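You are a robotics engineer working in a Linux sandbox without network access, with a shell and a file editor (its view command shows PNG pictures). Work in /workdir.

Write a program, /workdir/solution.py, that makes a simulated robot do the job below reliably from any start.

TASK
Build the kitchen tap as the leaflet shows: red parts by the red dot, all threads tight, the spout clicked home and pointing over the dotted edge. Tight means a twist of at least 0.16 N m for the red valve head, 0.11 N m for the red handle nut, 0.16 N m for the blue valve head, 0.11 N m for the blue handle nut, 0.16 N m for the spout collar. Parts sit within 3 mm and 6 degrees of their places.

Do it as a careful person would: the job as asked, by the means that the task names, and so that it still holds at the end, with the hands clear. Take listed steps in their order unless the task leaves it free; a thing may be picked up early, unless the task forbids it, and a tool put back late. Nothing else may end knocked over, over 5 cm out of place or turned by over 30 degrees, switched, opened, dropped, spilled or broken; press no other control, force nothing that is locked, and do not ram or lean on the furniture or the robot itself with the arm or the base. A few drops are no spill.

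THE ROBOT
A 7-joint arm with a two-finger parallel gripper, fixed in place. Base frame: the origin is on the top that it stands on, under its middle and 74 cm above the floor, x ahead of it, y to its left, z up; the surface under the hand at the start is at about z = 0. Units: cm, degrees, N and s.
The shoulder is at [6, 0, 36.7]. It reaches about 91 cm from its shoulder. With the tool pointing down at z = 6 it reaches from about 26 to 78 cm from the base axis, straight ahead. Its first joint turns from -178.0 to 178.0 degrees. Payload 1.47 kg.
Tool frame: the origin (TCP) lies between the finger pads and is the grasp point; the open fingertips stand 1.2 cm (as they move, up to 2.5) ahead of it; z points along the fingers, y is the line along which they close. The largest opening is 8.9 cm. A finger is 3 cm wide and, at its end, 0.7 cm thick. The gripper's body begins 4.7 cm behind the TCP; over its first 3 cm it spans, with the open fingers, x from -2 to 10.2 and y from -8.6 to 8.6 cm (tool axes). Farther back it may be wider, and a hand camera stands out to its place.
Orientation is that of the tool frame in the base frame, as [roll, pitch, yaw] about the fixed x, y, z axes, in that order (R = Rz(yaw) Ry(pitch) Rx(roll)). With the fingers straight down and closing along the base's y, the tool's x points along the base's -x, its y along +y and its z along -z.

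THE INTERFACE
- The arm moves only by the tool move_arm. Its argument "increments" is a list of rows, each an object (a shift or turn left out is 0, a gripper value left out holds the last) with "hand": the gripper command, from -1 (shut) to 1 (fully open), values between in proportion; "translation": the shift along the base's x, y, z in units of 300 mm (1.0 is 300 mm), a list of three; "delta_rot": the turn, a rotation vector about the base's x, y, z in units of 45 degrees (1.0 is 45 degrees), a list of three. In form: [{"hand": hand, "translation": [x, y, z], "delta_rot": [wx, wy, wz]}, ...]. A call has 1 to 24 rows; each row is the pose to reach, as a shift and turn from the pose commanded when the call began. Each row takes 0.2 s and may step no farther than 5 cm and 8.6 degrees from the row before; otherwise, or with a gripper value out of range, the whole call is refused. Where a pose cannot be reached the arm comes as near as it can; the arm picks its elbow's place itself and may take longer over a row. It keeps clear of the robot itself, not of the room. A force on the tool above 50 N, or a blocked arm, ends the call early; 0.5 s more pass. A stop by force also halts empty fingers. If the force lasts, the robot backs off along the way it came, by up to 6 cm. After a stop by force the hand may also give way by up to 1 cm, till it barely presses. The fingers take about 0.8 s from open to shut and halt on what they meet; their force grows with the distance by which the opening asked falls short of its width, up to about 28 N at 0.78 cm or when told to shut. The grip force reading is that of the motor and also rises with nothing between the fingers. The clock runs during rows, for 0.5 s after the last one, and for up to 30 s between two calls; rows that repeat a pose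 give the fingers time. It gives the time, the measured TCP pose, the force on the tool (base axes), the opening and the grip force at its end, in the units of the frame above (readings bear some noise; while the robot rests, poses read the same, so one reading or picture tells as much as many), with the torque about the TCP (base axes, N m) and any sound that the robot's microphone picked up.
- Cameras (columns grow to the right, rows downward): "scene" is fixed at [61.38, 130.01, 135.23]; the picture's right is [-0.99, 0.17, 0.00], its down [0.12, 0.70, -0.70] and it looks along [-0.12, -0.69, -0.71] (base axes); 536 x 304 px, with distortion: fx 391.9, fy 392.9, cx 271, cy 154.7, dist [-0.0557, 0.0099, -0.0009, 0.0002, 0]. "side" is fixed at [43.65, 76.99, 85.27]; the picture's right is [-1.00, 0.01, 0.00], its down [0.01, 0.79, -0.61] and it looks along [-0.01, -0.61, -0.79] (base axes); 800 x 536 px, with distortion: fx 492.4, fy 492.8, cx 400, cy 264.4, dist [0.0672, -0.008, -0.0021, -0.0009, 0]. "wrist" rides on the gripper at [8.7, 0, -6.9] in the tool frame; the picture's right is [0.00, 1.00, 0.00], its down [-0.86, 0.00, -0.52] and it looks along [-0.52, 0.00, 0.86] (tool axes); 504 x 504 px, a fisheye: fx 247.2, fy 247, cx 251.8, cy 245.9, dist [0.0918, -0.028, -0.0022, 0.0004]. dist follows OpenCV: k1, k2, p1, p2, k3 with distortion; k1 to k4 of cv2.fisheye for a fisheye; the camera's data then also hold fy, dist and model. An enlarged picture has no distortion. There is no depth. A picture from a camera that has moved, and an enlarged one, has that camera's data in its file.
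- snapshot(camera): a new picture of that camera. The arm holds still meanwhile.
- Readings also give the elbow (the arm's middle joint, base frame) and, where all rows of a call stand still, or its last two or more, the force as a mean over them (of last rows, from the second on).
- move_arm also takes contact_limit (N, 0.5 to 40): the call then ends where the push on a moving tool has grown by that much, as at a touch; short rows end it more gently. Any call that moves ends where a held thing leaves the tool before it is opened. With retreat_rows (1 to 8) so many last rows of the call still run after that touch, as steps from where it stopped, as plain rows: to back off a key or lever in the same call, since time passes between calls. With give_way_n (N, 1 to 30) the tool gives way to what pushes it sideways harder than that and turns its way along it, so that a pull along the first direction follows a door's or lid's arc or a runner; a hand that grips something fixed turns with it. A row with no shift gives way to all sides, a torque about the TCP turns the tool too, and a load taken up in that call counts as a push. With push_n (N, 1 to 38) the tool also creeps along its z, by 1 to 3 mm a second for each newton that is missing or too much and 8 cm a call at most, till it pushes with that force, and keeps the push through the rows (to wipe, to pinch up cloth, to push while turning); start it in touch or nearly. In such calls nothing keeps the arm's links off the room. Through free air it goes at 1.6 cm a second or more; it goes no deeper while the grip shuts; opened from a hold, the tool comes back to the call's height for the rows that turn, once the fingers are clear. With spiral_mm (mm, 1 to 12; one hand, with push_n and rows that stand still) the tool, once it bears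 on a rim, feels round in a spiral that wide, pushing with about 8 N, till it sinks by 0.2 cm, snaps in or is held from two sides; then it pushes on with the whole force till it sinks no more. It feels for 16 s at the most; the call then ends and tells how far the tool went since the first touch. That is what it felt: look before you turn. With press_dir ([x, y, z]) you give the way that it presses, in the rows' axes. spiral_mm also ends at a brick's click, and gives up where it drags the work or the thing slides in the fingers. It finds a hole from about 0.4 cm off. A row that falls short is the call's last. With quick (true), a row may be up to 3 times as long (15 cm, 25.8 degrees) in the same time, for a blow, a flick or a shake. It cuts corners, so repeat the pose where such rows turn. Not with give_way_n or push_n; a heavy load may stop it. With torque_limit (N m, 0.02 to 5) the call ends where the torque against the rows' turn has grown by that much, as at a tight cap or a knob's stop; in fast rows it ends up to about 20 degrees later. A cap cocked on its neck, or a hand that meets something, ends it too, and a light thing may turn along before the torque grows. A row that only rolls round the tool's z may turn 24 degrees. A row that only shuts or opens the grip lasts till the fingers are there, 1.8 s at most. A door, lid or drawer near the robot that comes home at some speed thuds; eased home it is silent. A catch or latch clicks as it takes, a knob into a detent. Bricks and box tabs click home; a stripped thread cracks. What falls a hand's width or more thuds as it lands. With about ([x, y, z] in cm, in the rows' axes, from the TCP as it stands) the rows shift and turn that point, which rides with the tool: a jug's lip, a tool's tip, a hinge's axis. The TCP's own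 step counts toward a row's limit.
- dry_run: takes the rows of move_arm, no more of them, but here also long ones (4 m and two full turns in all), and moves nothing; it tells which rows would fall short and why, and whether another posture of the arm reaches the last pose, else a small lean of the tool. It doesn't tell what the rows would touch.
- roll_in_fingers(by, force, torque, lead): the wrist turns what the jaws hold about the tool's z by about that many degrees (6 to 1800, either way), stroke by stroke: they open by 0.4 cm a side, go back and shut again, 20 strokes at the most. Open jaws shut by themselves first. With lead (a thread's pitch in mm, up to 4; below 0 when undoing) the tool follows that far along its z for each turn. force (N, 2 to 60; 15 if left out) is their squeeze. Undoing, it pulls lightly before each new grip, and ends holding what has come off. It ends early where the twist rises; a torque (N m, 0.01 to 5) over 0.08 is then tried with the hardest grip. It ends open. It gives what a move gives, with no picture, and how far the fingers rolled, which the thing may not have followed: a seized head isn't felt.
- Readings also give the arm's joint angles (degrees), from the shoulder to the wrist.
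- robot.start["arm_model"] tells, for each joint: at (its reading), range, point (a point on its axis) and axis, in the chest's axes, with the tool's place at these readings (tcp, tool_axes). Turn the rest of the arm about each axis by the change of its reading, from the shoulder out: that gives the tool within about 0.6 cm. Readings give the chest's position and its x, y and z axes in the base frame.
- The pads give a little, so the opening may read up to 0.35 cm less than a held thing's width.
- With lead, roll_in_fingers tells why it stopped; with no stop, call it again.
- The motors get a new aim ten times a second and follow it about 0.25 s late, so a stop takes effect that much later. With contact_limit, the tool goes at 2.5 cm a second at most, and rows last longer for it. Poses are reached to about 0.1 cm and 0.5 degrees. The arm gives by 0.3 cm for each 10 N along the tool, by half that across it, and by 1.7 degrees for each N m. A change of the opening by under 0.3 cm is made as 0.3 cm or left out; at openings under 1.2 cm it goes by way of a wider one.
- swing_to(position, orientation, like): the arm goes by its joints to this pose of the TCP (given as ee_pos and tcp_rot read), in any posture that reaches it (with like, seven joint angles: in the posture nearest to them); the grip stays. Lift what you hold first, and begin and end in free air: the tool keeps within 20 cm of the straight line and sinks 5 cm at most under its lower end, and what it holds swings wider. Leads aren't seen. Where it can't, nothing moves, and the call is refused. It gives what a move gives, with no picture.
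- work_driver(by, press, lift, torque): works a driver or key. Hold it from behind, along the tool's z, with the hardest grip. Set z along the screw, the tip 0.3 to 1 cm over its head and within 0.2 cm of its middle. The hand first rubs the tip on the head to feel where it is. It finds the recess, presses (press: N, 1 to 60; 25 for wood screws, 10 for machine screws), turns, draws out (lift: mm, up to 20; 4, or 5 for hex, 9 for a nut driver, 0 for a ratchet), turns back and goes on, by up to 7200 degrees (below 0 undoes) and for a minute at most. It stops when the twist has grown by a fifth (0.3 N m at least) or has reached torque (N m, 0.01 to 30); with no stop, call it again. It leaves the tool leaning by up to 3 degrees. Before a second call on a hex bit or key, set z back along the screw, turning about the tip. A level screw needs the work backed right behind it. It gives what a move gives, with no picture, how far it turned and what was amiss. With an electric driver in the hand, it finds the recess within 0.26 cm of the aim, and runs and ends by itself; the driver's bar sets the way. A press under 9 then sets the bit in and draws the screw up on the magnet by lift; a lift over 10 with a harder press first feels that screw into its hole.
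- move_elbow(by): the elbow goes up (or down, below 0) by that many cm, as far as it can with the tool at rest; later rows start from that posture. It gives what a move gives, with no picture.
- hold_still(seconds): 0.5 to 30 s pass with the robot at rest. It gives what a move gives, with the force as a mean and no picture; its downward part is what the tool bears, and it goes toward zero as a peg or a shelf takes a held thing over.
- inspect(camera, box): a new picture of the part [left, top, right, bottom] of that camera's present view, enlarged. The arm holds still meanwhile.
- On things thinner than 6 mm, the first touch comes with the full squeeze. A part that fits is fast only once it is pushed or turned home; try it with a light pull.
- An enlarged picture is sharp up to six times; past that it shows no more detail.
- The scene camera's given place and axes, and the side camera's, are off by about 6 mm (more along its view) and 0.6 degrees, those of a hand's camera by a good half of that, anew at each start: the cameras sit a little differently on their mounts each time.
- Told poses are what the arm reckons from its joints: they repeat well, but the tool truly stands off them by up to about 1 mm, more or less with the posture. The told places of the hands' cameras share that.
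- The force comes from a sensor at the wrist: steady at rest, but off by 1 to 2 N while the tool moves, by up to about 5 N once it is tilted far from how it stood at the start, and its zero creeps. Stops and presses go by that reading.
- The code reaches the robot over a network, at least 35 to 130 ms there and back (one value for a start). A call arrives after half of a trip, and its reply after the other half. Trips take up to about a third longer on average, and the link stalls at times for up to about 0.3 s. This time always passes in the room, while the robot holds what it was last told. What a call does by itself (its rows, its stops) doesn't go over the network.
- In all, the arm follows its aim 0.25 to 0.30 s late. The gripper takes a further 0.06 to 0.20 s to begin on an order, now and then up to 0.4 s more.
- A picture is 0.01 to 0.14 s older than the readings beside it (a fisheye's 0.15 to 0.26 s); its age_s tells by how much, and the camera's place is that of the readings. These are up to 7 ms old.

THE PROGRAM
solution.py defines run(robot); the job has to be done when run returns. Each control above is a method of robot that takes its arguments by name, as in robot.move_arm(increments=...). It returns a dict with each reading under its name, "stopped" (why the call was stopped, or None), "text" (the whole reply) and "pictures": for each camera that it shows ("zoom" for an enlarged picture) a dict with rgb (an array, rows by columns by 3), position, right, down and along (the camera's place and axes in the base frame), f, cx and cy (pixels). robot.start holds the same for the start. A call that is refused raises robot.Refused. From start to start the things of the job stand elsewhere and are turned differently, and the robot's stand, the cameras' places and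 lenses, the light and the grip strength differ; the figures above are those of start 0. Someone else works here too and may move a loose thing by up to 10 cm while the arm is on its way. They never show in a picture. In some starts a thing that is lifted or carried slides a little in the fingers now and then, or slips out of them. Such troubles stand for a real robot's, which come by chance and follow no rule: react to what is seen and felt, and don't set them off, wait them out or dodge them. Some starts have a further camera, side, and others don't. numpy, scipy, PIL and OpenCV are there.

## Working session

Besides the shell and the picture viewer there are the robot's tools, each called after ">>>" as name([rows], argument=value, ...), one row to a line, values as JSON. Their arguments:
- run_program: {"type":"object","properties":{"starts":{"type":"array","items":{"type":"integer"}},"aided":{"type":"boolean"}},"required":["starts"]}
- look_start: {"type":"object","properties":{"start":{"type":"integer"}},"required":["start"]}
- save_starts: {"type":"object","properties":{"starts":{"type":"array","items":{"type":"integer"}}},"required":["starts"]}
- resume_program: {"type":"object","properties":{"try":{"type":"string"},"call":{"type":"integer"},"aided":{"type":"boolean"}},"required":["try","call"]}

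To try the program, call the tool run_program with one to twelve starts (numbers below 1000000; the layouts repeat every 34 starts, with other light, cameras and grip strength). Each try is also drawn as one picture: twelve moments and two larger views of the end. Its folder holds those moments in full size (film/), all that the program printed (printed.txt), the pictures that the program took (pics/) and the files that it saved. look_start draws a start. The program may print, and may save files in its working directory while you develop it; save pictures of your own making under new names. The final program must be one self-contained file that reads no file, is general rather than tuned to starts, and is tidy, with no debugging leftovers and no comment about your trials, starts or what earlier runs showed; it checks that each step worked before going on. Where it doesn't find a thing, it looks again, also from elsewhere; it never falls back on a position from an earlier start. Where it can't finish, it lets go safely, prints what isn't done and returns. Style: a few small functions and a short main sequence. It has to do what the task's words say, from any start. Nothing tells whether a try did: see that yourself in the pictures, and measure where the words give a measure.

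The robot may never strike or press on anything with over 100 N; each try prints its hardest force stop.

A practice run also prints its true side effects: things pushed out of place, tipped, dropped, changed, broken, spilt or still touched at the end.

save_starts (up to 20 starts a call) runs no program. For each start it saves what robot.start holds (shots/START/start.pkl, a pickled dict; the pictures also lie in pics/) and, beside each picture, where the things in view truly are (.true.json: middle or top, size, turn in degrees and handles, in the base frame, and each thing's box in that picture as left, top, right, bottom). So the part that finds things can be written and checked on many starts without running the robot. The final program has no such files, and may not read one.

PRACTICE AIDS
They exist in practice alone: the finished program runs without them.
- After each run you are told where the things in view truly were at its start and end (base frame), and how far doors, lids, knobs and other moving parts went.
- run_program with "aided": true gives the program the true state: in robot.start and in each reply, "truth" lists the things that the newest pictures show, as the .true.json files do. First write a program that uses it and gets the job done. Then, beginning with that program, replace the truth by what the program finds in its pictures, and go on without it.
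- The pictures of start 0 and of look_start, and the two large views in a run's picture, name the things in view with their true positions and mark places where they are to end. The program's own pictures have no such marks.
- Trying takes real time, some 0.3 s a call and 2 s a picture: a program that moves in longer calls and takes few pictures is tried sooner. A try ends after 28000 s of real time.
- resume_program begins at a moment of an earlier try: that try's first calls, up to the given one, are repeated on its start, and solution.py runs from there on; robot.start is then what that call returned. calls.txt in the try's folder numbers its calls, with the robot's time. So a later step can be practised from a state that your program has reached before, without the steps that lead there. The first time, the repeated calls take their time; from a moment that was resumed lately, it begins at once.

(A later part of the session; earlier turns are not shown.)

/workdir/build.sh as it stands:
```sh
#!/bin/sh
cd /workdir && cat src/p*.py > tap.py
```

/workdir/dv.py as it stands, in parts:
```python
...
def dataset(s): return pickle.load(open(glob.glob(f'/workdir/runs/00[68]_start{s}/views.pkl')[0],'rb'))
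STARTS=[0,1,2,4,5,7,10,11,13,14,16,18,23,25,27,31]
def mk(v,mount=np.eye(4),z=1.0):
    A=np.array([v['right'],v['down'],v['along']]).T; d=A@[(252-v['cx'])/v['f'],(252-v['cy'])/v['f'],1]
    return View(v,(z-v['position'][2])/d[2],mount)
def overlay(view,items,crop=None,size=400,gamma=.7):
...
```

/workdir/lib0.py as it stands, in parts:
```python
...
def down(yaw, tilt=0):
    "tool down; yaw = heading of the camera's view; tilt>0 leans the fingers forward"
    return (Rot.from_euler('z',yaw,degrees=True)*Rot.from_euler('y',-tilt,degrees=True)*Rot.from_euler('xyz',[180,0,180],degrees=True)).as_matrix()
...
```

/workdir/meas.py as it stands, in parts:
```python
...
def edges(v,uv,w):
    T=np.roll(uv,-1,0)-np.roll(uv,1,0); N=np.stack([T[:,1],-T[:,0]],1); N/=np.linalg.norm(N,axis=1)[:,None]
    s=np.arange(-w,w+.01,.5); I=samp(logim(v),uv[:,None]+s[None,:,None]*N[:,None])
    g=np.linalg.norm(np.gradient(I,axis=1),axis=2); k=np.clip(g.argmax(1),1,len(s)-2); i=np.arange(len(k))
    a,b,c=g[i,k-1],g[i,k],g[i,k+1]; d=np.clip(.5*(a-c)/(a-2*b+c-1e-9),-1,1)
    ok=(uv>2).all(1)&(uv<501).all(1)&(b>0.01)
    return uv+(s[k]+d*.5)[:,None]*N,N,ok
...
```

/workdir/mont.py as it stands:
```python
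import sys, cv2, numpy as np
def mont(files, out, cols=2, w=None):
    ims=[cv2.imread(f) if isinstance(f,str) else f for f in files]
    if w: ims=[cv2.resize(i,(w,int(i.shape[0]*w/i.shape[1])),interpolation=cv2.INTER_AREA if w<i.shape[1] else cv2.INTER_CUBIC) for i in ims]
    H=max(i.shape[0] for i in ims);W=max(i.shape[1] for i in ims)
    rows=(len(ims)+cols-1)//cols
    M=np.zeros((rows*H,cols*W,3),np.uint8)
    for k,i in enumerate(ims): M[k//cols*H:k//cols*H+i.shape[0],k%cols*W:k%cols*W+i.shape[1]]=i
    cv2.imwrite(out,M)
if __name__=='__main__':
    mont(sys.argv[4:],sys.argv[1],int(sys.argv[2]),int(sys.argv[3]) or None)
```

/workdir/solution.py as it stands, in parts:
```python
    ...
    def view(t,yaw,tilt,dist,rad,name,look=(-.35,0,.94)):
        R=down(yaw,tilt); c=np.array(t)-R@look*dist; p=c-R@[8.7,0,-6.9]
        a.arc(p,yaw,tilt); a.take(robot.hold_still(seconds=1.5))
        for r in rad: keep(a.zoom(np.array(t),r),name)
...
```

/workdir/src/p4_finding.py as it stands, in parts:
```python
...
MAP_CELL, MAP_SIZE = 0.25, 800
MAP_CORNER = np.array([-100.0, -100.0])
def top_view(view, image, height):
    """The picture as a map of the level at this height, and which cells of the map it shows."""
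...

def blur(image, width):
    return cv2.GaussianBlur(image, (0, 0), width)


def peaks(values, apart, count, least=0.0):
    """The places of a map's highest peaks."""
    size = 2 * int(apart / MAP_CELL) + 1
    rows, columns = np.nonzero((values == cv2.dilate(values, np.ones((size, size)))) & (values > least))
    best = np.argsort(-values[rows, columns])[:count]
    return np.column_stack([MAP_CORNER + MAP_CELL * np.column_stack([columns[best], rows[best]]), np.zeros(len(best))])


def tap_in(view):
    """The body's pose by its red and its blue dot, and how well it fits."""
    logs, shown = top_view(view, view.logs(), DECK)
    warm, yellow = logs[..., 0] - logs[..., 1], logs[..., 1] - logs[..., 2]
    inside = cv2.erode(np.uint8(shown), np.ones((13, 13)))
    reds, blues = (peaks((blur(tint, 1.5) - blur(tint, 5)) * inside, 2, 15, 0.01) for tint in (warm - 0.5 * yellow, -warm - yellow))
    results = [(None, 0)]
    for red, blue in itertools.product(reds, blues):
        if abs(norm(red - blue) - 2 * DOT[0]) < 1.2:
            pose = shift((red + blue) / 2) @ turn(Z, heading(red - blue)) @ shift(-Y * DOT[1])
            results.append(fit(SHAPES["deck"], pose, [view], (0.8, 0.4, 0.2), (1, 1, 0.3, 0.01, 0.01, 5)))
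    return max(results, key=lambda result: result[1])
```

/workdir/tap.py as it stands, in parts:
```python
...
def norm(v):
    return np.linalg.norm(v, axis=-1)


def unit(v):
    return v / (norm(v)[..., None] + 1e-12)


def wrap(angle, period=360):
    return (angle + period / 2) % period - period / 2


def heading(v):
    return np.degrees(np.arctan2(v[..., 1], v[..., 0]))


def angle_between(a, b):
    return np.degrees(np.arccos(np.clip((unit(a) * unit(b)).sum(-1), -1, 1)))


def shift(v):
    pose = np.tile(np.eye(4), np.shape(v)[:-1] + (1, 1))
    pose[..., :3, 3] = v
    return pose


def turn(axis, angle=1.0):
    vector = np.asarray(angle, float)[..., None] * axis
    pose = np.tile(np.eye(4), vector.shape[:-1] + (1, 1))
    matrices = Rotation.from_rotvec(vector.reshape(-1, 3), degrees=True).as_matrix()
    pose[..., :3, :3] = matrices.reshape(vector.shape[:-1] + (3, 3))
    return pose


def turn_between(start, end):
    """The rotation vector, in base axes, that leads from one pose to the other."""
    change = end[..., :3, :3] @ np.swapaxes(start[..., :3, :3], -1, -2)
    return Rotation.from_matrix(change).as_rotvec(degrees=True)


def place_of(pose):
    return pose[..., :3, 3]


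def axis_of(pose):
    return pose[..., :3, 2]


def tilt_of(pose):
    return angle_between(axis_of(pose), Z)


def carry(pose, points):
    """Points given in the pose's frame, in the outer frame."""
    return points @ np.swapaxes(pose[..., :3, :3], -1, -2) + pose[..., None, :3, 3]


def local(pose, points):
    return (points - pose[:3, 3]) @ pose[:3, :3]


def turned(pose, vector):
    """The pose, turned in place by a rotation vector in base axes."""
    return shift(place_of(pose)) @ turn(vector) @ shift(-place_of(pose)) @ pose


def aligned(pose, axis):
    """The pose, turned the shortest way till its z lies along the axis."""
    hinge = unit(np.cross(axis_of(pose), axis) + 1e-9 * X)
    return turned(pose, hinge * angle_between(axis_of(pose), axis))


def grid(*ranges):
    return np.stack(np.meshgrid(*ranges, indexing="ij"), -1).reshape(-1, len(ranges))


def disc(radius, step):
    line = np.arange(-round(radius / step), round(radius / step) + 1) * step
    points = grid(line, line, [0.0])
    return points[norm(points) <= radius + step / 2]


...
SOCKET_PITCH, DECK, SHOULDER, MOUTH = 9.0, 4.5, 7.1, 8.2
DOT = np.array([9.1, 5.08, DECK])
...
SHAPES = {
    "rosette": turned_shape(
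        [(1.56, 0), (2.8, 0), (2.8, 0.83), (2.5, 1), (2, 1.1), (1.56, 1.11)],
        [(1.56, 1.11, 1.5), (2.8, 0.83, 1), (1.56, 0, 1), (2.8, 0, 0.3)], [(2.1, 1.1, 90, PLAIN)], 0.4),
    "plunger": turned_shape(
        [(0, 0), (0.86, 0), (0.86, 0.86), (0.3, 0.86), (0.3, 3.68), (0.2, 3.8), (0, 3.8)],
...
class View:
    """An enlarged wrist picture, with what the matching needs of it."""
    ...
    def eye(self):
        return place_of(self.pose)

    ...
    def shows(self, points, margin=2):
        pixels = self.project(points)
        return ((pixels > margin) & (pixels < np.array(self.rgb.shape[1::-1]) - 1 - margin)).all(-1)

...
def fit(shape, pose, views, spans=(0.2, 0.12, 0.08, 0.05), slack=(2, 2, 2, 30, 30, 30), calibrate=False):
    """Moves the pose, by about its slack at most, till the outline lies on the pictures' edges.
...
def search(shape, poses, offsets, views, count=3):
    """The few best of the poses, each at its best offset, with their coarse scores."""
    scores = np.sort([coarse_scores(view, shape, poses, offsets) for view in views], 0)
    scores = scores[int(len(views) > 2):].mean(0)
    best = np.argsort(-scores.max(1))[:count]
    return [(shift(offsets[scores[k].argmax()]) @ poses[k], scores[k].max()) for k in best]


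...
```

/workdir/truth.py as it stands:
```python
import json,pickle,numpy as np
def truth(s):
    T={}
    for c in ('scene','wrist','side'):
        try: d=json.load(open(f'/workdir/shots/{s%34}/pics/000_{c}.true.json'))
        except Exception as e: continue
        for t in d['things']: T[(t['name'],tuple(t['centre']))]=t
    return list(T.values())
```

View /workdir/pics/m.png

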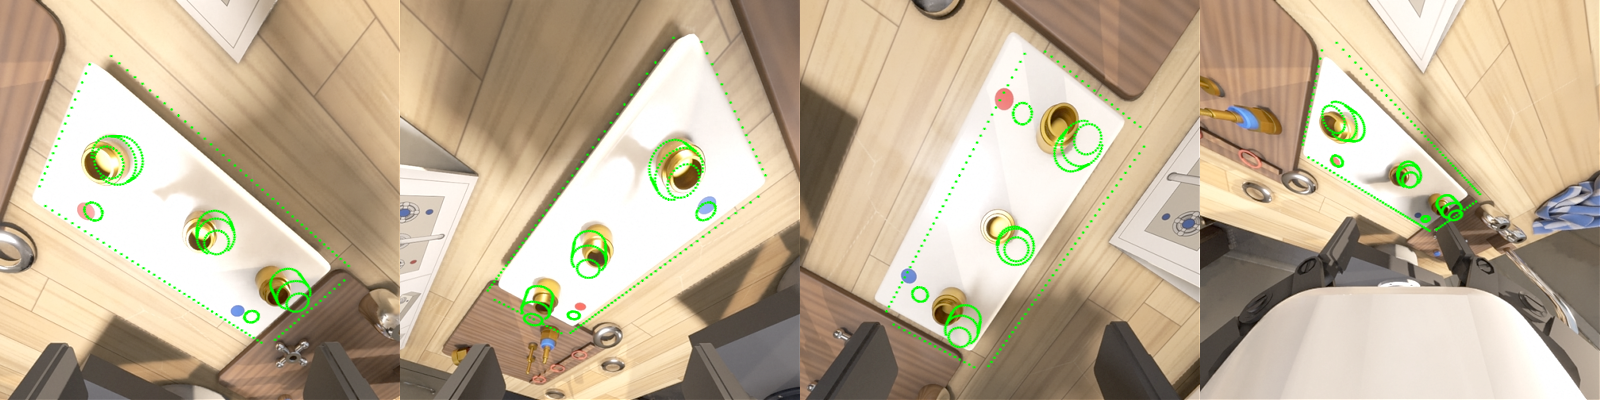

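```bash
cd /workdir && python3 - <<'E'
p='/workdir/src/p4_finding.py'; s=open(p).read()
a=s.index('def tap_in')
s=s[:a]+'''ON_TABLE = (2, 2, 0.001, 0.001, 0.001, 5)


def tap_in(view):
    """The body's pose by its red and its blue dot, and how well it fits."""
    logs, shown = top_view(view, view.logs(), DECK)
    warm, yellow = logs[..., 0] - logs[..., 1], logs[..., 1] - logs[..., 2]
    shown = cv2.erode(np.uint8(shown), np.ones((9, 9)))
    reds, blues = (peaks((blur(tint, 1.5) - blur(tint, 5)) * shown, 2, 20, 0.01)
                   for tint in (warm - 0.5 * yellow, -warm - yellow))
    results = [(None, 0)]
    for red, blue in itertools.product(reds, blues):
        pose = shift((red + blue) / 2) @ turn(Z, heading(red - blue)) @ shift(-Y * DOT[1])
        if abs(norm(red - blue) - 2 * DOT[0]) < 1.2:
            deck, sockets = (value_at(yellow, carry(pose, grid(*spots, [0]))) for spots in
                             (([-5.5, -3.5, 3.5, 5.5], [-3, 0, 3, 6]), ([-9, 0, 9], [0])))
            if np.median(sockets) > np.median(deck) + 0.15 and deck.std() < 0.15:
                pose, score = fit(SHAPES["deck"], pose, [view], (0.8, 0.4, 0.2), ON_TABLE)
                results.append((pose, score * view.shows(carry(pose, SHAPES["deck"].edges[:, :3])).mean()))
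    return max(results, key=lambda result: result[1])
'''
s=s.replace('''def blur(''','''def value_at(values, points):
    cells = np.clip(np.round((points[..., :2] - MAP_CORNER) / MAP_CELL).astype(int), 0, MAP_SIZE - 1)
    return values[cells[..., 1], cells[..., 0]]


def blur(''')
open(p,'w').write(s)
E
./build.sh; cat > /tmp/t1.py <<'E'
from dv import *
out={}
for s in STARTS:
    D=dataset(s); O,U=D['O'],D['U']; t0=time.time()
    rs=[tap_in(mk(v,z=4.5)) for v in D['views'] if v['name']=='tile']
    T=max(rs,key=lambda r:r[1])[0]
    vb=[mk(v,z=5) for v in D['views'] if v['name']=='body']; vs=[mk(v,z=7) for v in D['views'] if v['name']=='sock']
    T,sc=fit(SHAPES['deck'],T,vb+vs,(1,.7,.4,.2,.15),ON_TABLE,True)
    T,sc2=fit(SHAPES['sockets'],T,vb+vs,(.2,.15,.1,.06,.04,.04),ON_TABLE,True); M=np.linalg.inv(vb[0].told)@vb[0].pose
    print(s,' '.join(f"{sc:.2f}{'' if norm(place_of(P)-place_of(T))<1.5 else 'X'}" for P,sc in rs if P is not None and sc>.1),'|',round(sc2,2),round(time.time()-t0,1))
    out[s]=(T,M)
pickle.dump(out,open('taps.pkl','wb'))
E
./py /tmp/t1.py
```

```text
0 0.10X 0.39 0.10X 0.11X 0.10X | 0.57 6.4
1 0.19X 0.40 0.10X 0.11X | 0.59 5.2
2 0.11X 0.24 0.43 | 0.56 4.4
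4 0.42 0.32 | 0.6 4.4
5 0.13 | 0.08 3.8
7 0.20X 0.44 0.44 0.31 | 0.63 4.8
10 0.61 0.23 0.12X 0.11X 0.12X | 0.61 4.0
11 0.13X 0.16 0.15X 0.11X | 0.08 3.9
13 0.43 | 0.6 4.5
14 0.10X 0.51 | 0.6 4.1
16 0.28 0.11X | 0.55 4.8
18 0.47 0.10X | 0.58 4.5
23 0.10X 0.44 0.51 0.11X | 0.6 6.7
25 0.56 0.44 0.44 0.22X | 0.6 7.3
27 0.11X 0.37 0.25 | 0.62 4.4
31 0.39 0.42 0.12X | 0.57 4.9
```

```bash
cd /workdir && python3 - <<'E'
p='/workdir/src/p4_finding.py'; s=open(p).read()
a=s.index('        pose = shift((red + blue)')
s=s[:a]+'''        if abs(norm(red - blue) - 2 * DOT[0]) < 1.2:
            pose = shift((red + blue) / 2) @ turn(Z, heading(red - blue)) @ shift(-Y * DOT[1])
            pose, score = fit(SHAPES["deck"], pose, [view], (0.8, 0.4, 0.2), ON_TABLE)
            results.append((pose, score * view.shows(carry(pose, SHAPES["deck"].edges[:, :3])).mean()))
    return max(results, key=lambda result: result[1])
'''
s=s.replace("2, 20, 0.01)","2, 12, 0.01)")
open(p,'w').write(s)
E
./build.sh; sed -i 's/sc>.1)/sc>.17)/' /tmp/t1.py; ./py /tmp/t1.py
cat > /tmp/t2.py <<'E'
from dv import *
s=4;D=dataset(s);T,M=pickle.load(open('taps.pkl','rb'))[s]
print(place_of(T),heading(T[:3,0]))
vs=[mk(v,M,5) for v in D['views'] if v['name'] in('tile',)]
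S,sc=fit(SHAPES['spout'],T@shift([-39.3,-1.5,14.68])@turn(Z,90),vs,(1,.6,.4,.2,.1),(2,2,.1,2,2,5)); print(place_of(S),local(T,place_of(S)),axis_of(S),heading(S[:3,0]),sc)
P=T@shift([-36.5,14.5,2.14]); vs=[v for v in vs if v.shows(place_of(P),20)]
(P,c),=search(SHAPES['collar'],P[None],disc(3,.1),vs,1)
P,sc=fit(SHAPES['collar'],P,vs); print(place_of(P),tilt_of(P),c,sc)
E
./py /tmp/t2.py
```

```text
0 0.39 0.20X 0.33 0.20X 0.20X | 0.57 9.8
1 0.35 0.52 0.18X 0.40 0.18X | 0.59 15.5
2 0.34 0.28X 0.29X 0.18X 0.43 | 0.56 9.0
4 0.35 0.42 0.17X 0.17X 0.32 0.19X 0.20X | 0.6 12.1
5 0.43 0.50 0.19X 0.18X 0.25 0.24 0.21X | 0.61 18.3
7 0.21X 0.53 0.44 0.44 0.22X 0.19X 0.18X 0.31 0.28 | 0.63 12.5
10 0.61 0.17X 0.18X 0.17X 0.39 | 0.61 9.5
11 0.51 0.23X 0.19X 0.60 | 0.56 7.8
13 0.40 0.21X 0.51 0.43 | 0.6 9.1
14 0.39 0.19X 0.20X 0.21X 0.20X 0.17X 0.51 0.19X 0.21X | 0.6 15.3
16 0.44 0.28 0.18X 0.34 0.18X | 0.55 10.7
18 0.47 0.18X 0.22X 0.38 | 0.58 12.7
23 0.56 0.17X 0.44 0.51 0.21X 0.17X 0.18X | 0.6 16.3
25 0.18X 0.56 0.18X 0.23X 0.44 0.44 0.19X 0.42 | 0.6 14.3
27 0.41 0.26X 0.23X 0.37 0.25 | 0.62 9.2
31 0.19X 0.30X 0.39 0.42 0.65 | 0.57 9.4
[32.23 19.96 -0.  ] 89.72504079062297
[ 33.39 -18.54  14.6 ] [-38.49  -1.34  14.6 ] [-0.01 -0.06  1.  ] -176.41165428085716 0.27289678003104656
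[ 17.59 -16.59   2.29] 4.146307616996186 0.8071895 0.44390330081401164
```

```bash
cd /workdir && cat > src/p5_arm.py <<'E'


# ---------------------------------------------------------------- the arm and the room it needs

FOOT, SHOULDER_JOINT = X * 6, np.array([6, 0, 36.7])
DOWN = turn(X, 180)
WIDEST = 8.9


class Trouble(Exception):
    """A step did not go as it should."""


def box(pose, half, corner=0.0):
    """An obstacle; with corners rounded by its half width it is a cylinder."""
    return pose, np.array(half, float), corner


def cylinder(pose, radius, low, high):
    return box(pose @ shift(Z * (low + high) / 2), (radius, radius, (high - low) / 2), radius)


STAND = [box(shift([-0.5, 4.25, 5]), (13.5, 17.25, 5)), cylinder(shift(FOOT), 7, 10, 40),
         cylinder(shift([-10, 17, 0]), 5, 10, 100)]


def gaps(obstacles, poses, balls):
    """How far each ball (x, y, z, radius), riding on each pose, stays off the table and the obstacles."""
    points = carry(poses, balls[:, :3])
    least = points[..., 2].copy()
    for pose, half, corner in obstacles:
        near = norm(points - place_of(pose)) < norm(half) + balls[:, 3] + 3
        beyond = abs(local(pose, points[near])) - half
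        aside = np.maximum(norm(np.maximum(beyond[:, :2] + corner, 0)) - corner, 0)
        least[near] = np.minimum(least[near], np.hypot(aside, np.maximum(beyond[:, 2], 0)))
    return least - balls[:, 3]


def fingertip(opening):
    """How far the fingertips stand ahead of the TCP."""
    return np.sqrt(5.5 ** 2 - ((opening - 1.9) / 2) ** 2) - 2.98


def hand_balls(opening):
    """Balls that fill the fingers, the hand and the wrist, with a margin that grows towards the wrist."""
    pad, tip = opening / 2, fingertip(opening)
    half = np.vstack([
        grid([-1.5, -0.5, 0.5, 1.5], [pad + 0.05, pad + 0.7], [tip], [0.08]),
        grid([-0.9, 0.9], [pad + 0.5], [tip - 0.8], [0.7]),
        grid([-0.8, 0.8], [pad + 0.8], [tip - 1.8, tip - 3], [1]),
        grid([-0.5, 0.5], [pad + 1.7], [tip - 4.4], [1.5]),
        grid([0], [pad + 2.4], [-3.9], [1.9]), grid([0], [pad / 2 + 4.4], [-6.5], [2.4]),
        grid([-0.3, 2], [1.2, 3.7], [-6.5], [2.1]), grid([0.8], [2.5], [-9, -12], [3.6]),
        grid([-4.9], [1.2], [-9.5, -11.7], [2.5]), grid([6], [0.5], [-7.8, -10.5], [2]),
        grid([9.3], [0.5], [-7.8], [2.2]), grid([0], [0], [-16, -21], [6]), grid([0], [0], [-30], [12])])
    return np.vstack([half, (half * [1, -1, 1, 1])[half[:, 1] > 0]])


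def polar(pose):
    """Reach, bearing and height from the arm's foot, the tool's lean (two figures) and its twist."""
    out = place_of(pose) - FOOT
    own = turn(Z, -heading(out)) @ pose @ DOWN
    lean = unit(np.cross(Z, axis_of(own))) * tilt_of(own)[..., None]
    twist = heading((turn(-lean) @ own)[..., :3, 0])
    return np.stack([norm(out[..., :2]), heading(out), out[..., 2], lean[..., 0], lean[..., 1], twist], -1)


def from_polar(rows):
    reach, bearing, height, _, _, twist = rows.T
    out = shift(np.outer(reach, X) + np.outer(height, Z))
    return shift(FOOT) @ turn(Z, bearing) @ out @ turn(rows[:, 3:] * [1, 1, 0]) @ turn(Z, twist) @ DOWN


def effort(poses):
    """How awkward each pose is for the arm; infinite where it is surely out of reach."""
    wrist = place_of(poses) - 27 * axis_of(poses)
    near, far = norm((wrist - FOOT)[..., :2]), norm(wrist - SHOULDER_JOINT)
    _, _, _, aside, inward, twist = np.moveaxis(polar(poses), -1, 0)
    cost = (np.maximum(21 - near, 0) / 2) ** 2 + (np.maximum(far - 68, 0) / 2) ** 2
    cost += (twist / 130) ** 4 + (aside / 45) ** 2 + (inward / 55) ** 2
    return np.where((near > 15) & (far < 76) & (abs(twist) < 170) & (np.hypot(aside, inward) < 66), cost, np.inf)


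def line(start, end, step=4.5):
    """Poses along the straight way, without the start."""
    way, spin = place_of(end) - place_of(start), turn_between(start, end)
    count = int(max(norm(way) / step, norm(spin) / min(8, 4 * step))) + 1
    return [shift(way * k / count) @ turned(start, spin * k / count) for k in range(1, count + 1)]


def arch(start, end, height):
    """Poses along the way up to this height, round the arm's foot and down."""
    first, last = polar(start), polar(end)
    corners = [first, first.copy(), last.copy(), last]
    corners[1][2], corners[2][2] = max(first[2], height), max(last[2], height)
    rows = []
    for a, b in zip(corners[:-1], corners[1:]):
        reach, bearing, rise, *lean, twist = b - a
        length = norm(np.array([reach, rise, np.radians(bearing) * max(a[0], b[0])]))
        angle = np.hypot(norm(np.array(lean)), abs(bearing + twist)) + 0.3 * min(abs(bearing), abs(twist))
        count = int(max(length / 4, angle / 6.5)) + 1
        rows += [a + (b - a) * k / count for k in range(1, count + 1)] + [b] * (count > 1)
    return from_polar(np.array(rows))


class Arm:
    """The robot's controls in terms of poses."""

    def __init__(self, robot):
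        self.robot, self.asked, self.mount = robot, WIDEST, np.eye(4)
        self.note(robot.start)
        self.aim = self.pose
        self.lens = robot.start["pictures"]["wrist"]
        self.camera = np.linalg.inv(self.pose) @ View(self.lens, 1, self.mount).pose

    def note(self, reply):
        self.reply, self.opening, self.pose = reply, reply["opening"], shift(reply["ee_pos"])
        self.pose[:3, :3] = Rotation.from_euler("xyz", reply["tcp_rot"], degrees=True).as_matrix()
        return reply

    def rows(self, poses):
        return [{"hand": float(np.clip(2 * self.asked / WIDEST - 1, -1, 1)),
                 "translation": ((place_of(pose) - place_of(self.aim)) / 30).tolist(),
                 "delta_rot": (turn_between(self.aim, pose) / 45).tolist()} for pose in poses]

    def follow(self, poses, **limits):
        """Moves through the poses; tells whether the arm got through them."""
        for first in range(0, len(poses), 20):
            part = poses[first:first + 20]
            self.note(self.robot.move_arm(increments=self.rows(part), **limits))
            short = self.reply["stopped"] or norm(place_of(self.pose) - place_of(part[-1])) > 1.5
            self.aim = self.pose if short else part[-1]
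            if short:
                return False
        return True

    def go(self, pose, step=4.5, **limits):
        return self.follow(line(self.aim, pose, step), **limits)

    def settle(self):
        self.note(self.robot.hold_still(seconds=0.5))

    def set_opening(self, opening):
        self.asked = opening
        self.follow([self.aim])

    def can_follow(self, poses):
        """Whether a dry run reaches all the poses."""
        poses = [poses[k] for k in np.unique(np.linspace(0, len(poses) - 1, 24).round().astype(int))]
        return not self.robot.dry_run(increments=self.rows(poses))["would fall short"]

    def look(self, target, radius):
        """An enlarged picture of a ball round the target."""
        seen = local(self.pose @ self.camera, target)
        off = np.radians(angle_between(seen, Z))
        middle = unit(seen[:2]) * off * (1 + self.lens["dist"][0] * off ** 2 + self.lens["dist"][1] * off ** 4)
        middle = middle * self.lens["f"] + [self.lens["cx"], self.lens["cy"]]
        half = max(42, self.lens["f"] * np.arctan(radius / norm(seen)))
        size = np.array(self.lens["rgb"].shape[1::-1])
        middle = np.clip(middle, half, size - half)
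        reply = self.robot.inspect(camera="wrist", box=[int(v) for v in (*(middle - half), *(middle + half))])
        return View(reply["pictures"]["zoom"], norm(seen), self.mount)
E
./build.sh
cat > solution.py <<'E'
import sys,os,time,pickle,re
sys.path.insert(0,'/workdir')
from dv import *
def run(robot):
    s=4;T,M=pickle.load(open('/workdir/taps.pkl','rb'))[s]
    a=Arm(robot); a.mount=M; log=open('log.txt','w'); keep=[]
    def say(*x): print(*x,file=log,flush=True)
    def st(tag):
        r=a.reply; say(' ',tag,place_of(a.pose),'err',place_of(a.pose)-place_of(a.aim),'F',r['force'],'T',r['torque'],'open',r['opening'],r['grasp_force'],'|',r['stopped'],'|',r['text'][:0]+' '.join(l for l in r['text'].split('\n') if not re.match(r'(clock|ee_pos|tcp_rot|force|torque|opening|grasp_force|joint|elbow|chest|mean)',l))[:420])
    def tool(p,tw=0,tilt=0):
        b=heading(np.array(p)-FOOT); return shift(p)@turn(Z,b+tw)@turn(Y,tilt)@DOWN
    def travel(g,h=26): a.follow(arch(a.aim,g,h)); a.settle()
    def do(name,P,w,tipz,u,entry,seat,tw=0,tw2=0,tilt=0,screw=0,grip=0):
        sh=SHAPES[name]; say(name)
        a.set_opening(w+1.6)
        def grasp(P):
            g=tool(place_of(P),tw,tilt); g[2,3]=P[2,3]-sh.height/2+tipz; return g@shift([1.0*(tilt>0),0,-fingertip(w)])
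        g=grasp(P); vs=[]
        travel(tool(place_of(g)+[0,0,9],tw+70,tilt)); vs.append(a.look(place_of(P),4))
        travel(g@shift(-Z*7),0); vs.append(a.look(place_of(P),4))
        P2,sc=fit(sh,P,vs,(.3,.2,.1,.06,.04)); say('  fit',place_of(P2)-place_of(P),tilt_of(P2),sc); P=aligned(P2,Z); g=grasp(P)
        a.go(g@shift(-Z*1.5),3); a.go(g,.5,contact_limit=4); st('down')
        a.set_opening(grip); st('shut'); held=np.linalg.inv(a.pose)@P; held[1,3]=0
        a.go(shift(Z*5)@a.aim,2); a.settle(); st('lifted')
        v=a.look(place_of(a.pose@held),4); P2,sc=fit(sh,a.pose@held,[v],(.2,.1,.06,.04),(.3,.3,.1,3,3,3)); h2=np.linalg.inv(a.pose)@P2
        say('  held',place_of(held),place_of(h2),angle_between(axis_of(held),axis_of(h2)),sc); keep.append(overlay(v,[(sh,P2)]))
        held[:2,3]=h2[:2,3]
        c=carry(T,np.array([[u,0,0]]))[0]
        def at(z):
            g=tool(c+Z*z,tw2,tilt); 
            if name=='handle': g=turned(g,-Z*wrap(heading((g@held)[:3,0])-heading(T[:3,0]),90))
            return shift(c+Z*(z+sh.height/2)-place_of(g@held))@g
        foot=lambda: place_of(a.pose@held)-c-Z*sh.height/2
        a.aim=a.pose
        travel(at(entry+1.5)); say('  over',foot(),a.reply['joint angles'])
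        keep.append(overlay(a.look(c+Z*(entry+1),4),[(sh,a.pose@held),('sockets',T)]))
        e=foot()*[1,1,0]; a.go(shift(-e)@at(entry+.4),.5); a.settle(); say('  near',foot()); e=e+foot()*[1,1,0]
        a.go(shift(-e)@at(seat-.5),.3,contact_limit=4); st('put'); say('  foot',foot())
        keep.append(overlay(a.look(c+Z*(foot()[2]+1),4),[(sh,a.pose@held),('sockets',T)]))
        if screw:
            for k in range(3):
                a.note(robot.roll_in_fingers(by=720,force=15,torque=screw,lead=1.5)); a.aim=a.pose; a.asked=a.opening; st('roll'); say('  foot',foot(),a.reply['joint angles'])
                if 'twist' in a.reply['text'] or a.reply['stopped']: break
        a.set_opening(w+1.2); a.go(a.aim@shift(-Z*7),2); a.settle()
        v=a.look(c+Z*(seat+1),4); P2,sc=fit(sh,shift(c+Z*(foot()[2]-7*np.cos(np.radians(tilt))+sh.height/2))@turn(Z,heading(T[:3,0])),[v],(.3,.2,.1,.06,.04),(.05,.05,1,3,3,30)); say('  seen',place_of(P2)-c-Z*sh.height/2,tilt_of(P2),sc); keep.append(overlay(v,[(sh,P2)]))
        mont(keep,'keep.png',4,300)
    U=lambda *p: shift(p)
    do('rosette',U(7,42.8,.56),5.6,.2,-9,8.2,4.5)
    do('plunger',U(25,46.5,3.1),.6,3.1,-9,8.2,5.0)
    do('gasket',U(17,49.7,2.15),3,-.1,-9,8.2,7.1,tw=15,grip=2.6)
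    do('blue head',U(25,40.5,4.5),3.0,1.2,-9,9.5,7.4,screw=.2)
    do('shroud',U(36.9,-4.1,3.95),4.1,2.5,-9,14.2,5.6)
    do('handle',U(25,-1.2,2.0),4.3,.3,-9,14.2,11.5,tw=48)
    do('rosette',U(7,65.8,.56),5.6,.2,0,8.2,4.5)
    do('gasket',U(17,42.2,2.15),3,-.1,0,8.2,7.1,tw=15,grip=2.6)
    do('collar',U(17.6,-16.6,2.14),3.6,.25,0,8.2,7.4,screw=.2,tw=60)
E
```

```text
(no output)
```

>>> run_program(starts=[4])

```text
start 4: the program ran to its end; ended at 479 s after 235 calls; force stops 0; side effects: none; picture: runs/010_start4/film.png
truly, at the start (base frame, cm): chrome rosette middle [16.2, 34.9, 1.3], turned -168.0 degrees; fibre gasket middle [17.0, 57.2, 2.2], turned -90.0 degrees; chrome rosette middle [7.0, 42.8, 0.6], turned 44.0 degrees; fibre gasket middle [17.0, 49.7, 2.2], turned -90.0 degrees; chrome rosette middle [7.0, 65.8, 0.6], turned -179.0 degrees; fibre gasket middle [17.0, 42.2, 2.2], turned -90.0 degrees; valve plunger middle [22.9, 50.9, 3.1], turned -118.0 degrees; chrome shroud middle [36.9, -4.1, 4.0], turned -89.0 degrees; cross handle middle [25.0, -1.2, 2.0], turned -90.0 degrees; valve plunger middle [25.0, 46.5, 3.1], turned -90.0 degrees; chrome shroud middle [37.4, -12.1, 4.0], turned -120.0 degrees; cross handle middle [25.0, -10.2, 2.0], turned -90.0 degrees; red valve head middle [32.7, 55.6, 2.3], turned -132.0 degrees; red handle nut middle [23.4, -26.3, 0.8], turned -46.0 degrees; blue valve head middle [25.0, 40.5, 4.5], turned -90.0 degrees; blue handle nut middle [17.3, -8.2, 2.0], turned -90.0 degrees
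truly, at the end (base frame, cm): chrome rosette middle [16.2, 34.9, 1.3], turned -168.0 degrees; fibre gasket middle [17.0, 57.2, 2.2], turned -90.0 degrees; chrome rosette middle [32.0, 11.0, 5.3], turned -23.0 degrees; fibre gasket middle [32.1, 11.0, 7.3], turned -163.0 degrees; chrome rosette middle [32.1, 20.0, 5.3], turned 126.0 degrees; fibre gasket middle [32.1, 19.9, 7.3], turned -150.0 degrees; valve plunger middle [22.9, 50.9, 3.1], turned -118.0 degrees; chrome shroud middle [32.1, 10.9, 8.6], turned -58.0 degrees; cross handle middle [32.2, 10.9, 12.1], turned -91.0 degrees; valve plunger middle [32.1, 10.9, 7.8], turned -135.0 degrees; chrome shroud middle [37.4, -12.1, 4.0], turned -120.0 degrees; cross handle middle [25.0, -10.2, 2.0], turned -90.0 degrees; red valve head middle [32.7, 55.6, 2.3], turned -132.0 degrees; red handle nut middle [23.4, -26.3, 0.8], turned -46.0 degrees; blue valve head middle [38.4, 4.9, 1.3], turned 167.0 degrees; blue handle nut middle [17.3, -8.2, 2.0], turned -90.0 degrees
```

```bash
cd /workdir && cut -c1-520 runs/010_start4/log.txt | grep -v -e '^  down' -e '^  lifted' -e '^  shut'; grep -m3 -e '^  shut' runs/010_start4/log.txt | cut -c1-300
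```

```text
rosette
  fit [ 0.04 -0.1  -0.01] 0.36981927299858364 0.7407392850701175
  held [0.01 0.   1.85] [0.03 0.   1.87] 0.26271095774962183 0.6768882226946401
  over [-0.04 -0.01  9.7 ] [51.4, -7.6, -31.9, 166.8, -11.8, 19.8, 8.4]
  near [-0.04  0.01  8.64]
  put [32.15 10.94  8.52] err [0. 0. 0.] F [-0.4, -0.2, -0.5] T [0.0, 0.02, -0.01] open 5.4 27.8 | stopped in row 10: the force on the tool changed by as much as was asked; the commanded pose now lies on the row's line, as far along as the tool got | stopped in row 10: the force on the tool changed by as much as was asked; the commanded pose now lies on the row's line, as far along as the tool got
  foot [-0.01 -0.01  6.11]
  seen [-0.08 -0.03  5.94] 2.5190058025388677 0.22776511919942827
plunger
  fit [ 0.07 -0.09 -0.06] 0.08745017773825824 0.7250896527755106
  held [-0.04  0.    3.71] [-0.03 -0.04  3.64] 1.2018591083251673 0.5193533106695325
  over [-0.08 -0.01  9.72] [68.2, -21.7, -52.7, 164.6, -32.4, 33.3, 22.8]
  near [0.01 0.02 8.58]
  put [32.36 11.01 11.43] err [0. 0. 0.] F [0.1, 0.4, 0.6] T [0.02, 0.03, -0.02] open 0.59 26.5 | stopped in row 12: the force on the tool changed by as much as was asked; the commanded pose now lies on the row's line, as far along as the tool got | stopped in row 12: the force on the tool changed by as much as was asked; the commanded pose now lies on the row's line, as far along as the tool got
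  foot [0.12 0.07 5.82]
  seen [ 0.05 -0.02  5.83] 3.505695761915705 0.38935735922914705
gasket
  fit [ 0.09 -0.09 -0.03] 0.25372451088907383 0.6425109728763578
  held [0.05 0.   2.24] [0.05 0.01 2.25] 2.170206520258223 0.7116353242475647
  over [0.01 0.   9.8 ] [87.1, -16.4, -73.8, 164.3, -38.9, 25.9, 27.4]
  near [-0.07  0.03  8.67]
  put [32.06 10.95  9.44] err [0. 0. 0.] F [-1.9, -0.6, -0.2] T [-0.02, 0.04, 0.0] open 3.05 15.8 | stopped in row 7: the force on the tool changed by as much as was asked; the commanded pose now lies on the row's line, as far along as the tool got | stopped in row 7: the force on the tool changed by as much as was asked; the commanded pose now lies on the row's line, as far along as the tool got
  foot [-0.1  -0.02  7.05]
  seen [0.05 0.   7.32] 1.3235219352564358 0.3791444274847987
blue head
  fit [ 0.02 -0.07 -0.07] 0.41606625362806454 0.4822600819645754
  held [-0.08  0.    0.38] [-0.08  0.01  0.4 ] 0.6748170060228338 0.34629789997566524
  over [ 0.03  0.01 11.04] [97.1, -73.8, -83.6, 158.9, -78.1, 77.3, 52.6]
  near [ 0.02 -0.01  9.93]
  put [32.32 11.03 12.33] err [0. 0. 0.] F [0.2, 0.1, 0.5] T [0.01, 0.02, -0.02] open 2.72 27.6 | stopped in row 7: the force on the tool changed by as much as was asked; the commanded pose now lies on the row's line, as far along as the tool got | stopped in row 7: the force on the tool changed by as much as was asked; the commanded pose now lies on the row's line, as far along as the tool got
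  foot [0.06 0.03 8.65]
  roll [32.33 10.92 12.14] err [0. 0. 0.] F [-0.1, 0.0, 0.1] T [0.01, -0.02, -0.01] open 0.0 20.2 | the grip shut on nothing | fingers rolled: 100.0 strokes: 2 stopped: the grip shut on nothing
  foot [ 0.17 -0.13  8.46] [98.3, -65.2, -89.7, 159.2, -80.5, 67.2, -27.0]
  seen [0.01 0.01 8.33] 0.9678323799448783 0.04415534854178916
shroud
  fit [-0.03  0.07 -0.04] 0.8556829267566807 0.15377849969280874
  held [0.04 0.   2.2 ] [0.18 0.01 2.08] 0.3561687502919552 0.7967433866603115
  over [ 0.05  0.04 15.74] [87.9, -60.0, -66.7, 158.7, -57.9, 70.0, 44.4]
  near [-0.03 -0.03 14.61]
  put [32.01 10.91 10.69] err [0. 0. 0.] F [0.0, -0.2, 0.3] T [0.0, -0.02, -0.02] open 4.03 28.2 | stopped in row 12: the force on the tool changed by as much as was asked; the commanded pose now lies on the row's line, as far along as the tool got | stopped in row 12: the force on the tool changed by as much as was asked; the commanded pose now lies on the row's line, as far along as the tool got
  foot [-0.    0.01  5.74]
  seen [-0.05 -0.02  5.86] 0.09434152017947722 0.7086889764756407
handle
  fit [ 0.01  0.01 -0.07] 1.2539721966466062 0.6050264712980568
  held [0.04 0.   1.93] [0.11 0.02 1.85] 0.3227478489778843 0.575851875314829
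  over [ 0.01 -0.05 15.72] [92.5, -67.1, -73.7, 159.0, -66.9, 74.2, 27.2]
  near [-0.01  0.05 14.65]
  put [32.14 10.91 13.92] err [0. 0. 0.] F [0.0, 0.4, 0.1] T [-0.02, 0.0, -0.02] open 4.45 27.9 | stopped in row 13: the force on the tool changed by as much as was asked; the commanded pose now lies on the row's line, as far along as the tool got | stopped in row 13: the force on the tool changed by as much as was asked; the commanded pose now lies on the row's line, as far along as the tool got
  foot [ 0.05  0.01 11.19]
  seen [ 0.04 -0.02 11.24] 1.4355329800611027 0.6216913553916473
rosette
  fit [ 0.13 -0.03 -0.02] 0.3468450577718224 0.7285368436350683
  held [0.11 0.   1.84] [0.08 0.01 1.8 ] 0.40755288040775395 0.699554551189283
  over [-0.03 -0.02  9.71] [105.1, 1.9, -66.9, 158.1, 5.2, 21.2, -3.8]
  near [ 0.03 -0.01  8.61]
  put [32.1  19.85  8.61] err [0. 0. 0.] F [-0.8, -0.2, -0.6] T [0.0, 0.03, -0.02] open 5.6 28.1 | stopped in row 10: the force on the tool changed by as much as was asked; the commanded pose now lies on the row's line, as far along as the tool got | stopped in row 10: the force on the tool changed by as much as was asked; the commanded pose now lies on the row's line, as far along as the tool got
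  foot [-0.07 -0.07  6.21]
  seen [-0.13 -0.03  6.04] 1.5131929409881997 0.22931742942557562
gasket
  fit [ 0.1  -0.08 -0.04] 1.719328097769127 0.643269751551905
  held [-0.02  0.    2.16] [0.01 0.01 2.12] 1.6020902935069394 0.7147504302924239
  over [0.01 0.   9.78] [130.2, -12.8, -99.0, 156.4, -31.2, 24.8, 22.5]
  near [-0.05  0.03  8.63]
  put [32.22 19.97  9.95] err [0. 0. 0.] F [0.5, 0.5, -0.2] T [-0.01, -0.03, -0.02] open 3.05 17.9 | stopped in row 5: the force on the tool changed by as much as was asked; the commanded pose now lies on the row's line, as far along as the tool got | stopped in row 5: the force on the tool changed by as much as was asked; the commanded pose now lies on the row's line, as far along as the tool got
  foot [0.   0.01 7.64]
  seen [0.11 0.09 7.92] 4.975404197436338 0.5776299524776783
collar
  fit [-0.04 -0.09  0.01] 0.9361038472066325 0.6178856824219708
  held [-0.06  0.    1.77] [0.07 0.01 1.66] 0.10533554162659768 0.6570781310520658
  over [-0.02 -0.06  9.75] [125.1, -19.6, -95.6, 155.4, -42.5, 29.5, 30.9]
  near [-0.04 -0.05  8.69]
  put [32.16 19.99 10.98] err [0. 0. 0.] F [-0.1, 0.2, -0.5] T [-0.03, -0.01, -0.02] open 3.61 25.7 | stopped in row 3: the force on the tool changed by as much as was asked; the commanded pose now lies on the row's line, as far along as the tool got | stopped in row 3: the force on the tool changed by as much as was asked; the commanded pose now lies on the row's line, as far along as the tool got
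  foot [-0.01  0.06  8.27]
  roll [32.12 19.96 10.63] err [0. 0. 0.] F [0.0, 0.2, 0.0] T [-0.03, 0.0, -0.03] open 5.4 0.1 | None | fingers rolled: 720.0 strokes: 6
  foot [-0.06  0.03  7.92] [131.1, -30.9, -103.9, 152.8, -59.9, 35.1, 43.6]
  roll [32.08 19.88 10.16] err [0. 0. 0.] F [0.0, 0.1, 0.1] T [-0.02, 0.01, -0.03] open 5.4 0.0 | None | fingers rolled: 720.0 strokes: 6
  foot [-0.12 -0.04  7.45] [131.6, -33.1, -105.3, 152.3, -61.7, 35.9, 45.1]
  roll [32.07 19.9  10.13] err [0. 0. 0.] F [0.0, 0.2, 0.3] T [-0.04, -0.01, -0.02] open 5.4 0.1 | the twist at the wrist rose to the torque asked for | fingers rolled: 10.0 strokes: 2 stopped: the twist at the wrist rose to the torque asked for
  foot [-0.12 -0.04  7.42] [133.1, -30.2, -106.6, 152.7, -59.1, 33.5, 58.5]
  seen [-0.07 -0.01  7.43] 0.24164771973917343 0.6701795383555037
  shut [ 7.01 42.7   2.4 ] err [-0.03  0.    0.01] F [0.1, 0.0, 0.1] T [-0.01, 0.0, -0.01] open 5.4 28.0 | None | 
  shut [25.11 46.43  6.75] err [0.04 0.02 0.03] F [0.0, 0.0, 0.1] T [-0.01, 0.01, 0.01] open 0.59 27.2 | None | 
  shut [17.   49.56  4.36] err [-0.09 -0.05 -0.  ] F [-0.1, -0.1, 0.1] T [0.03, 0.0, -0.01] open 3.05 17.9 | None | 
```

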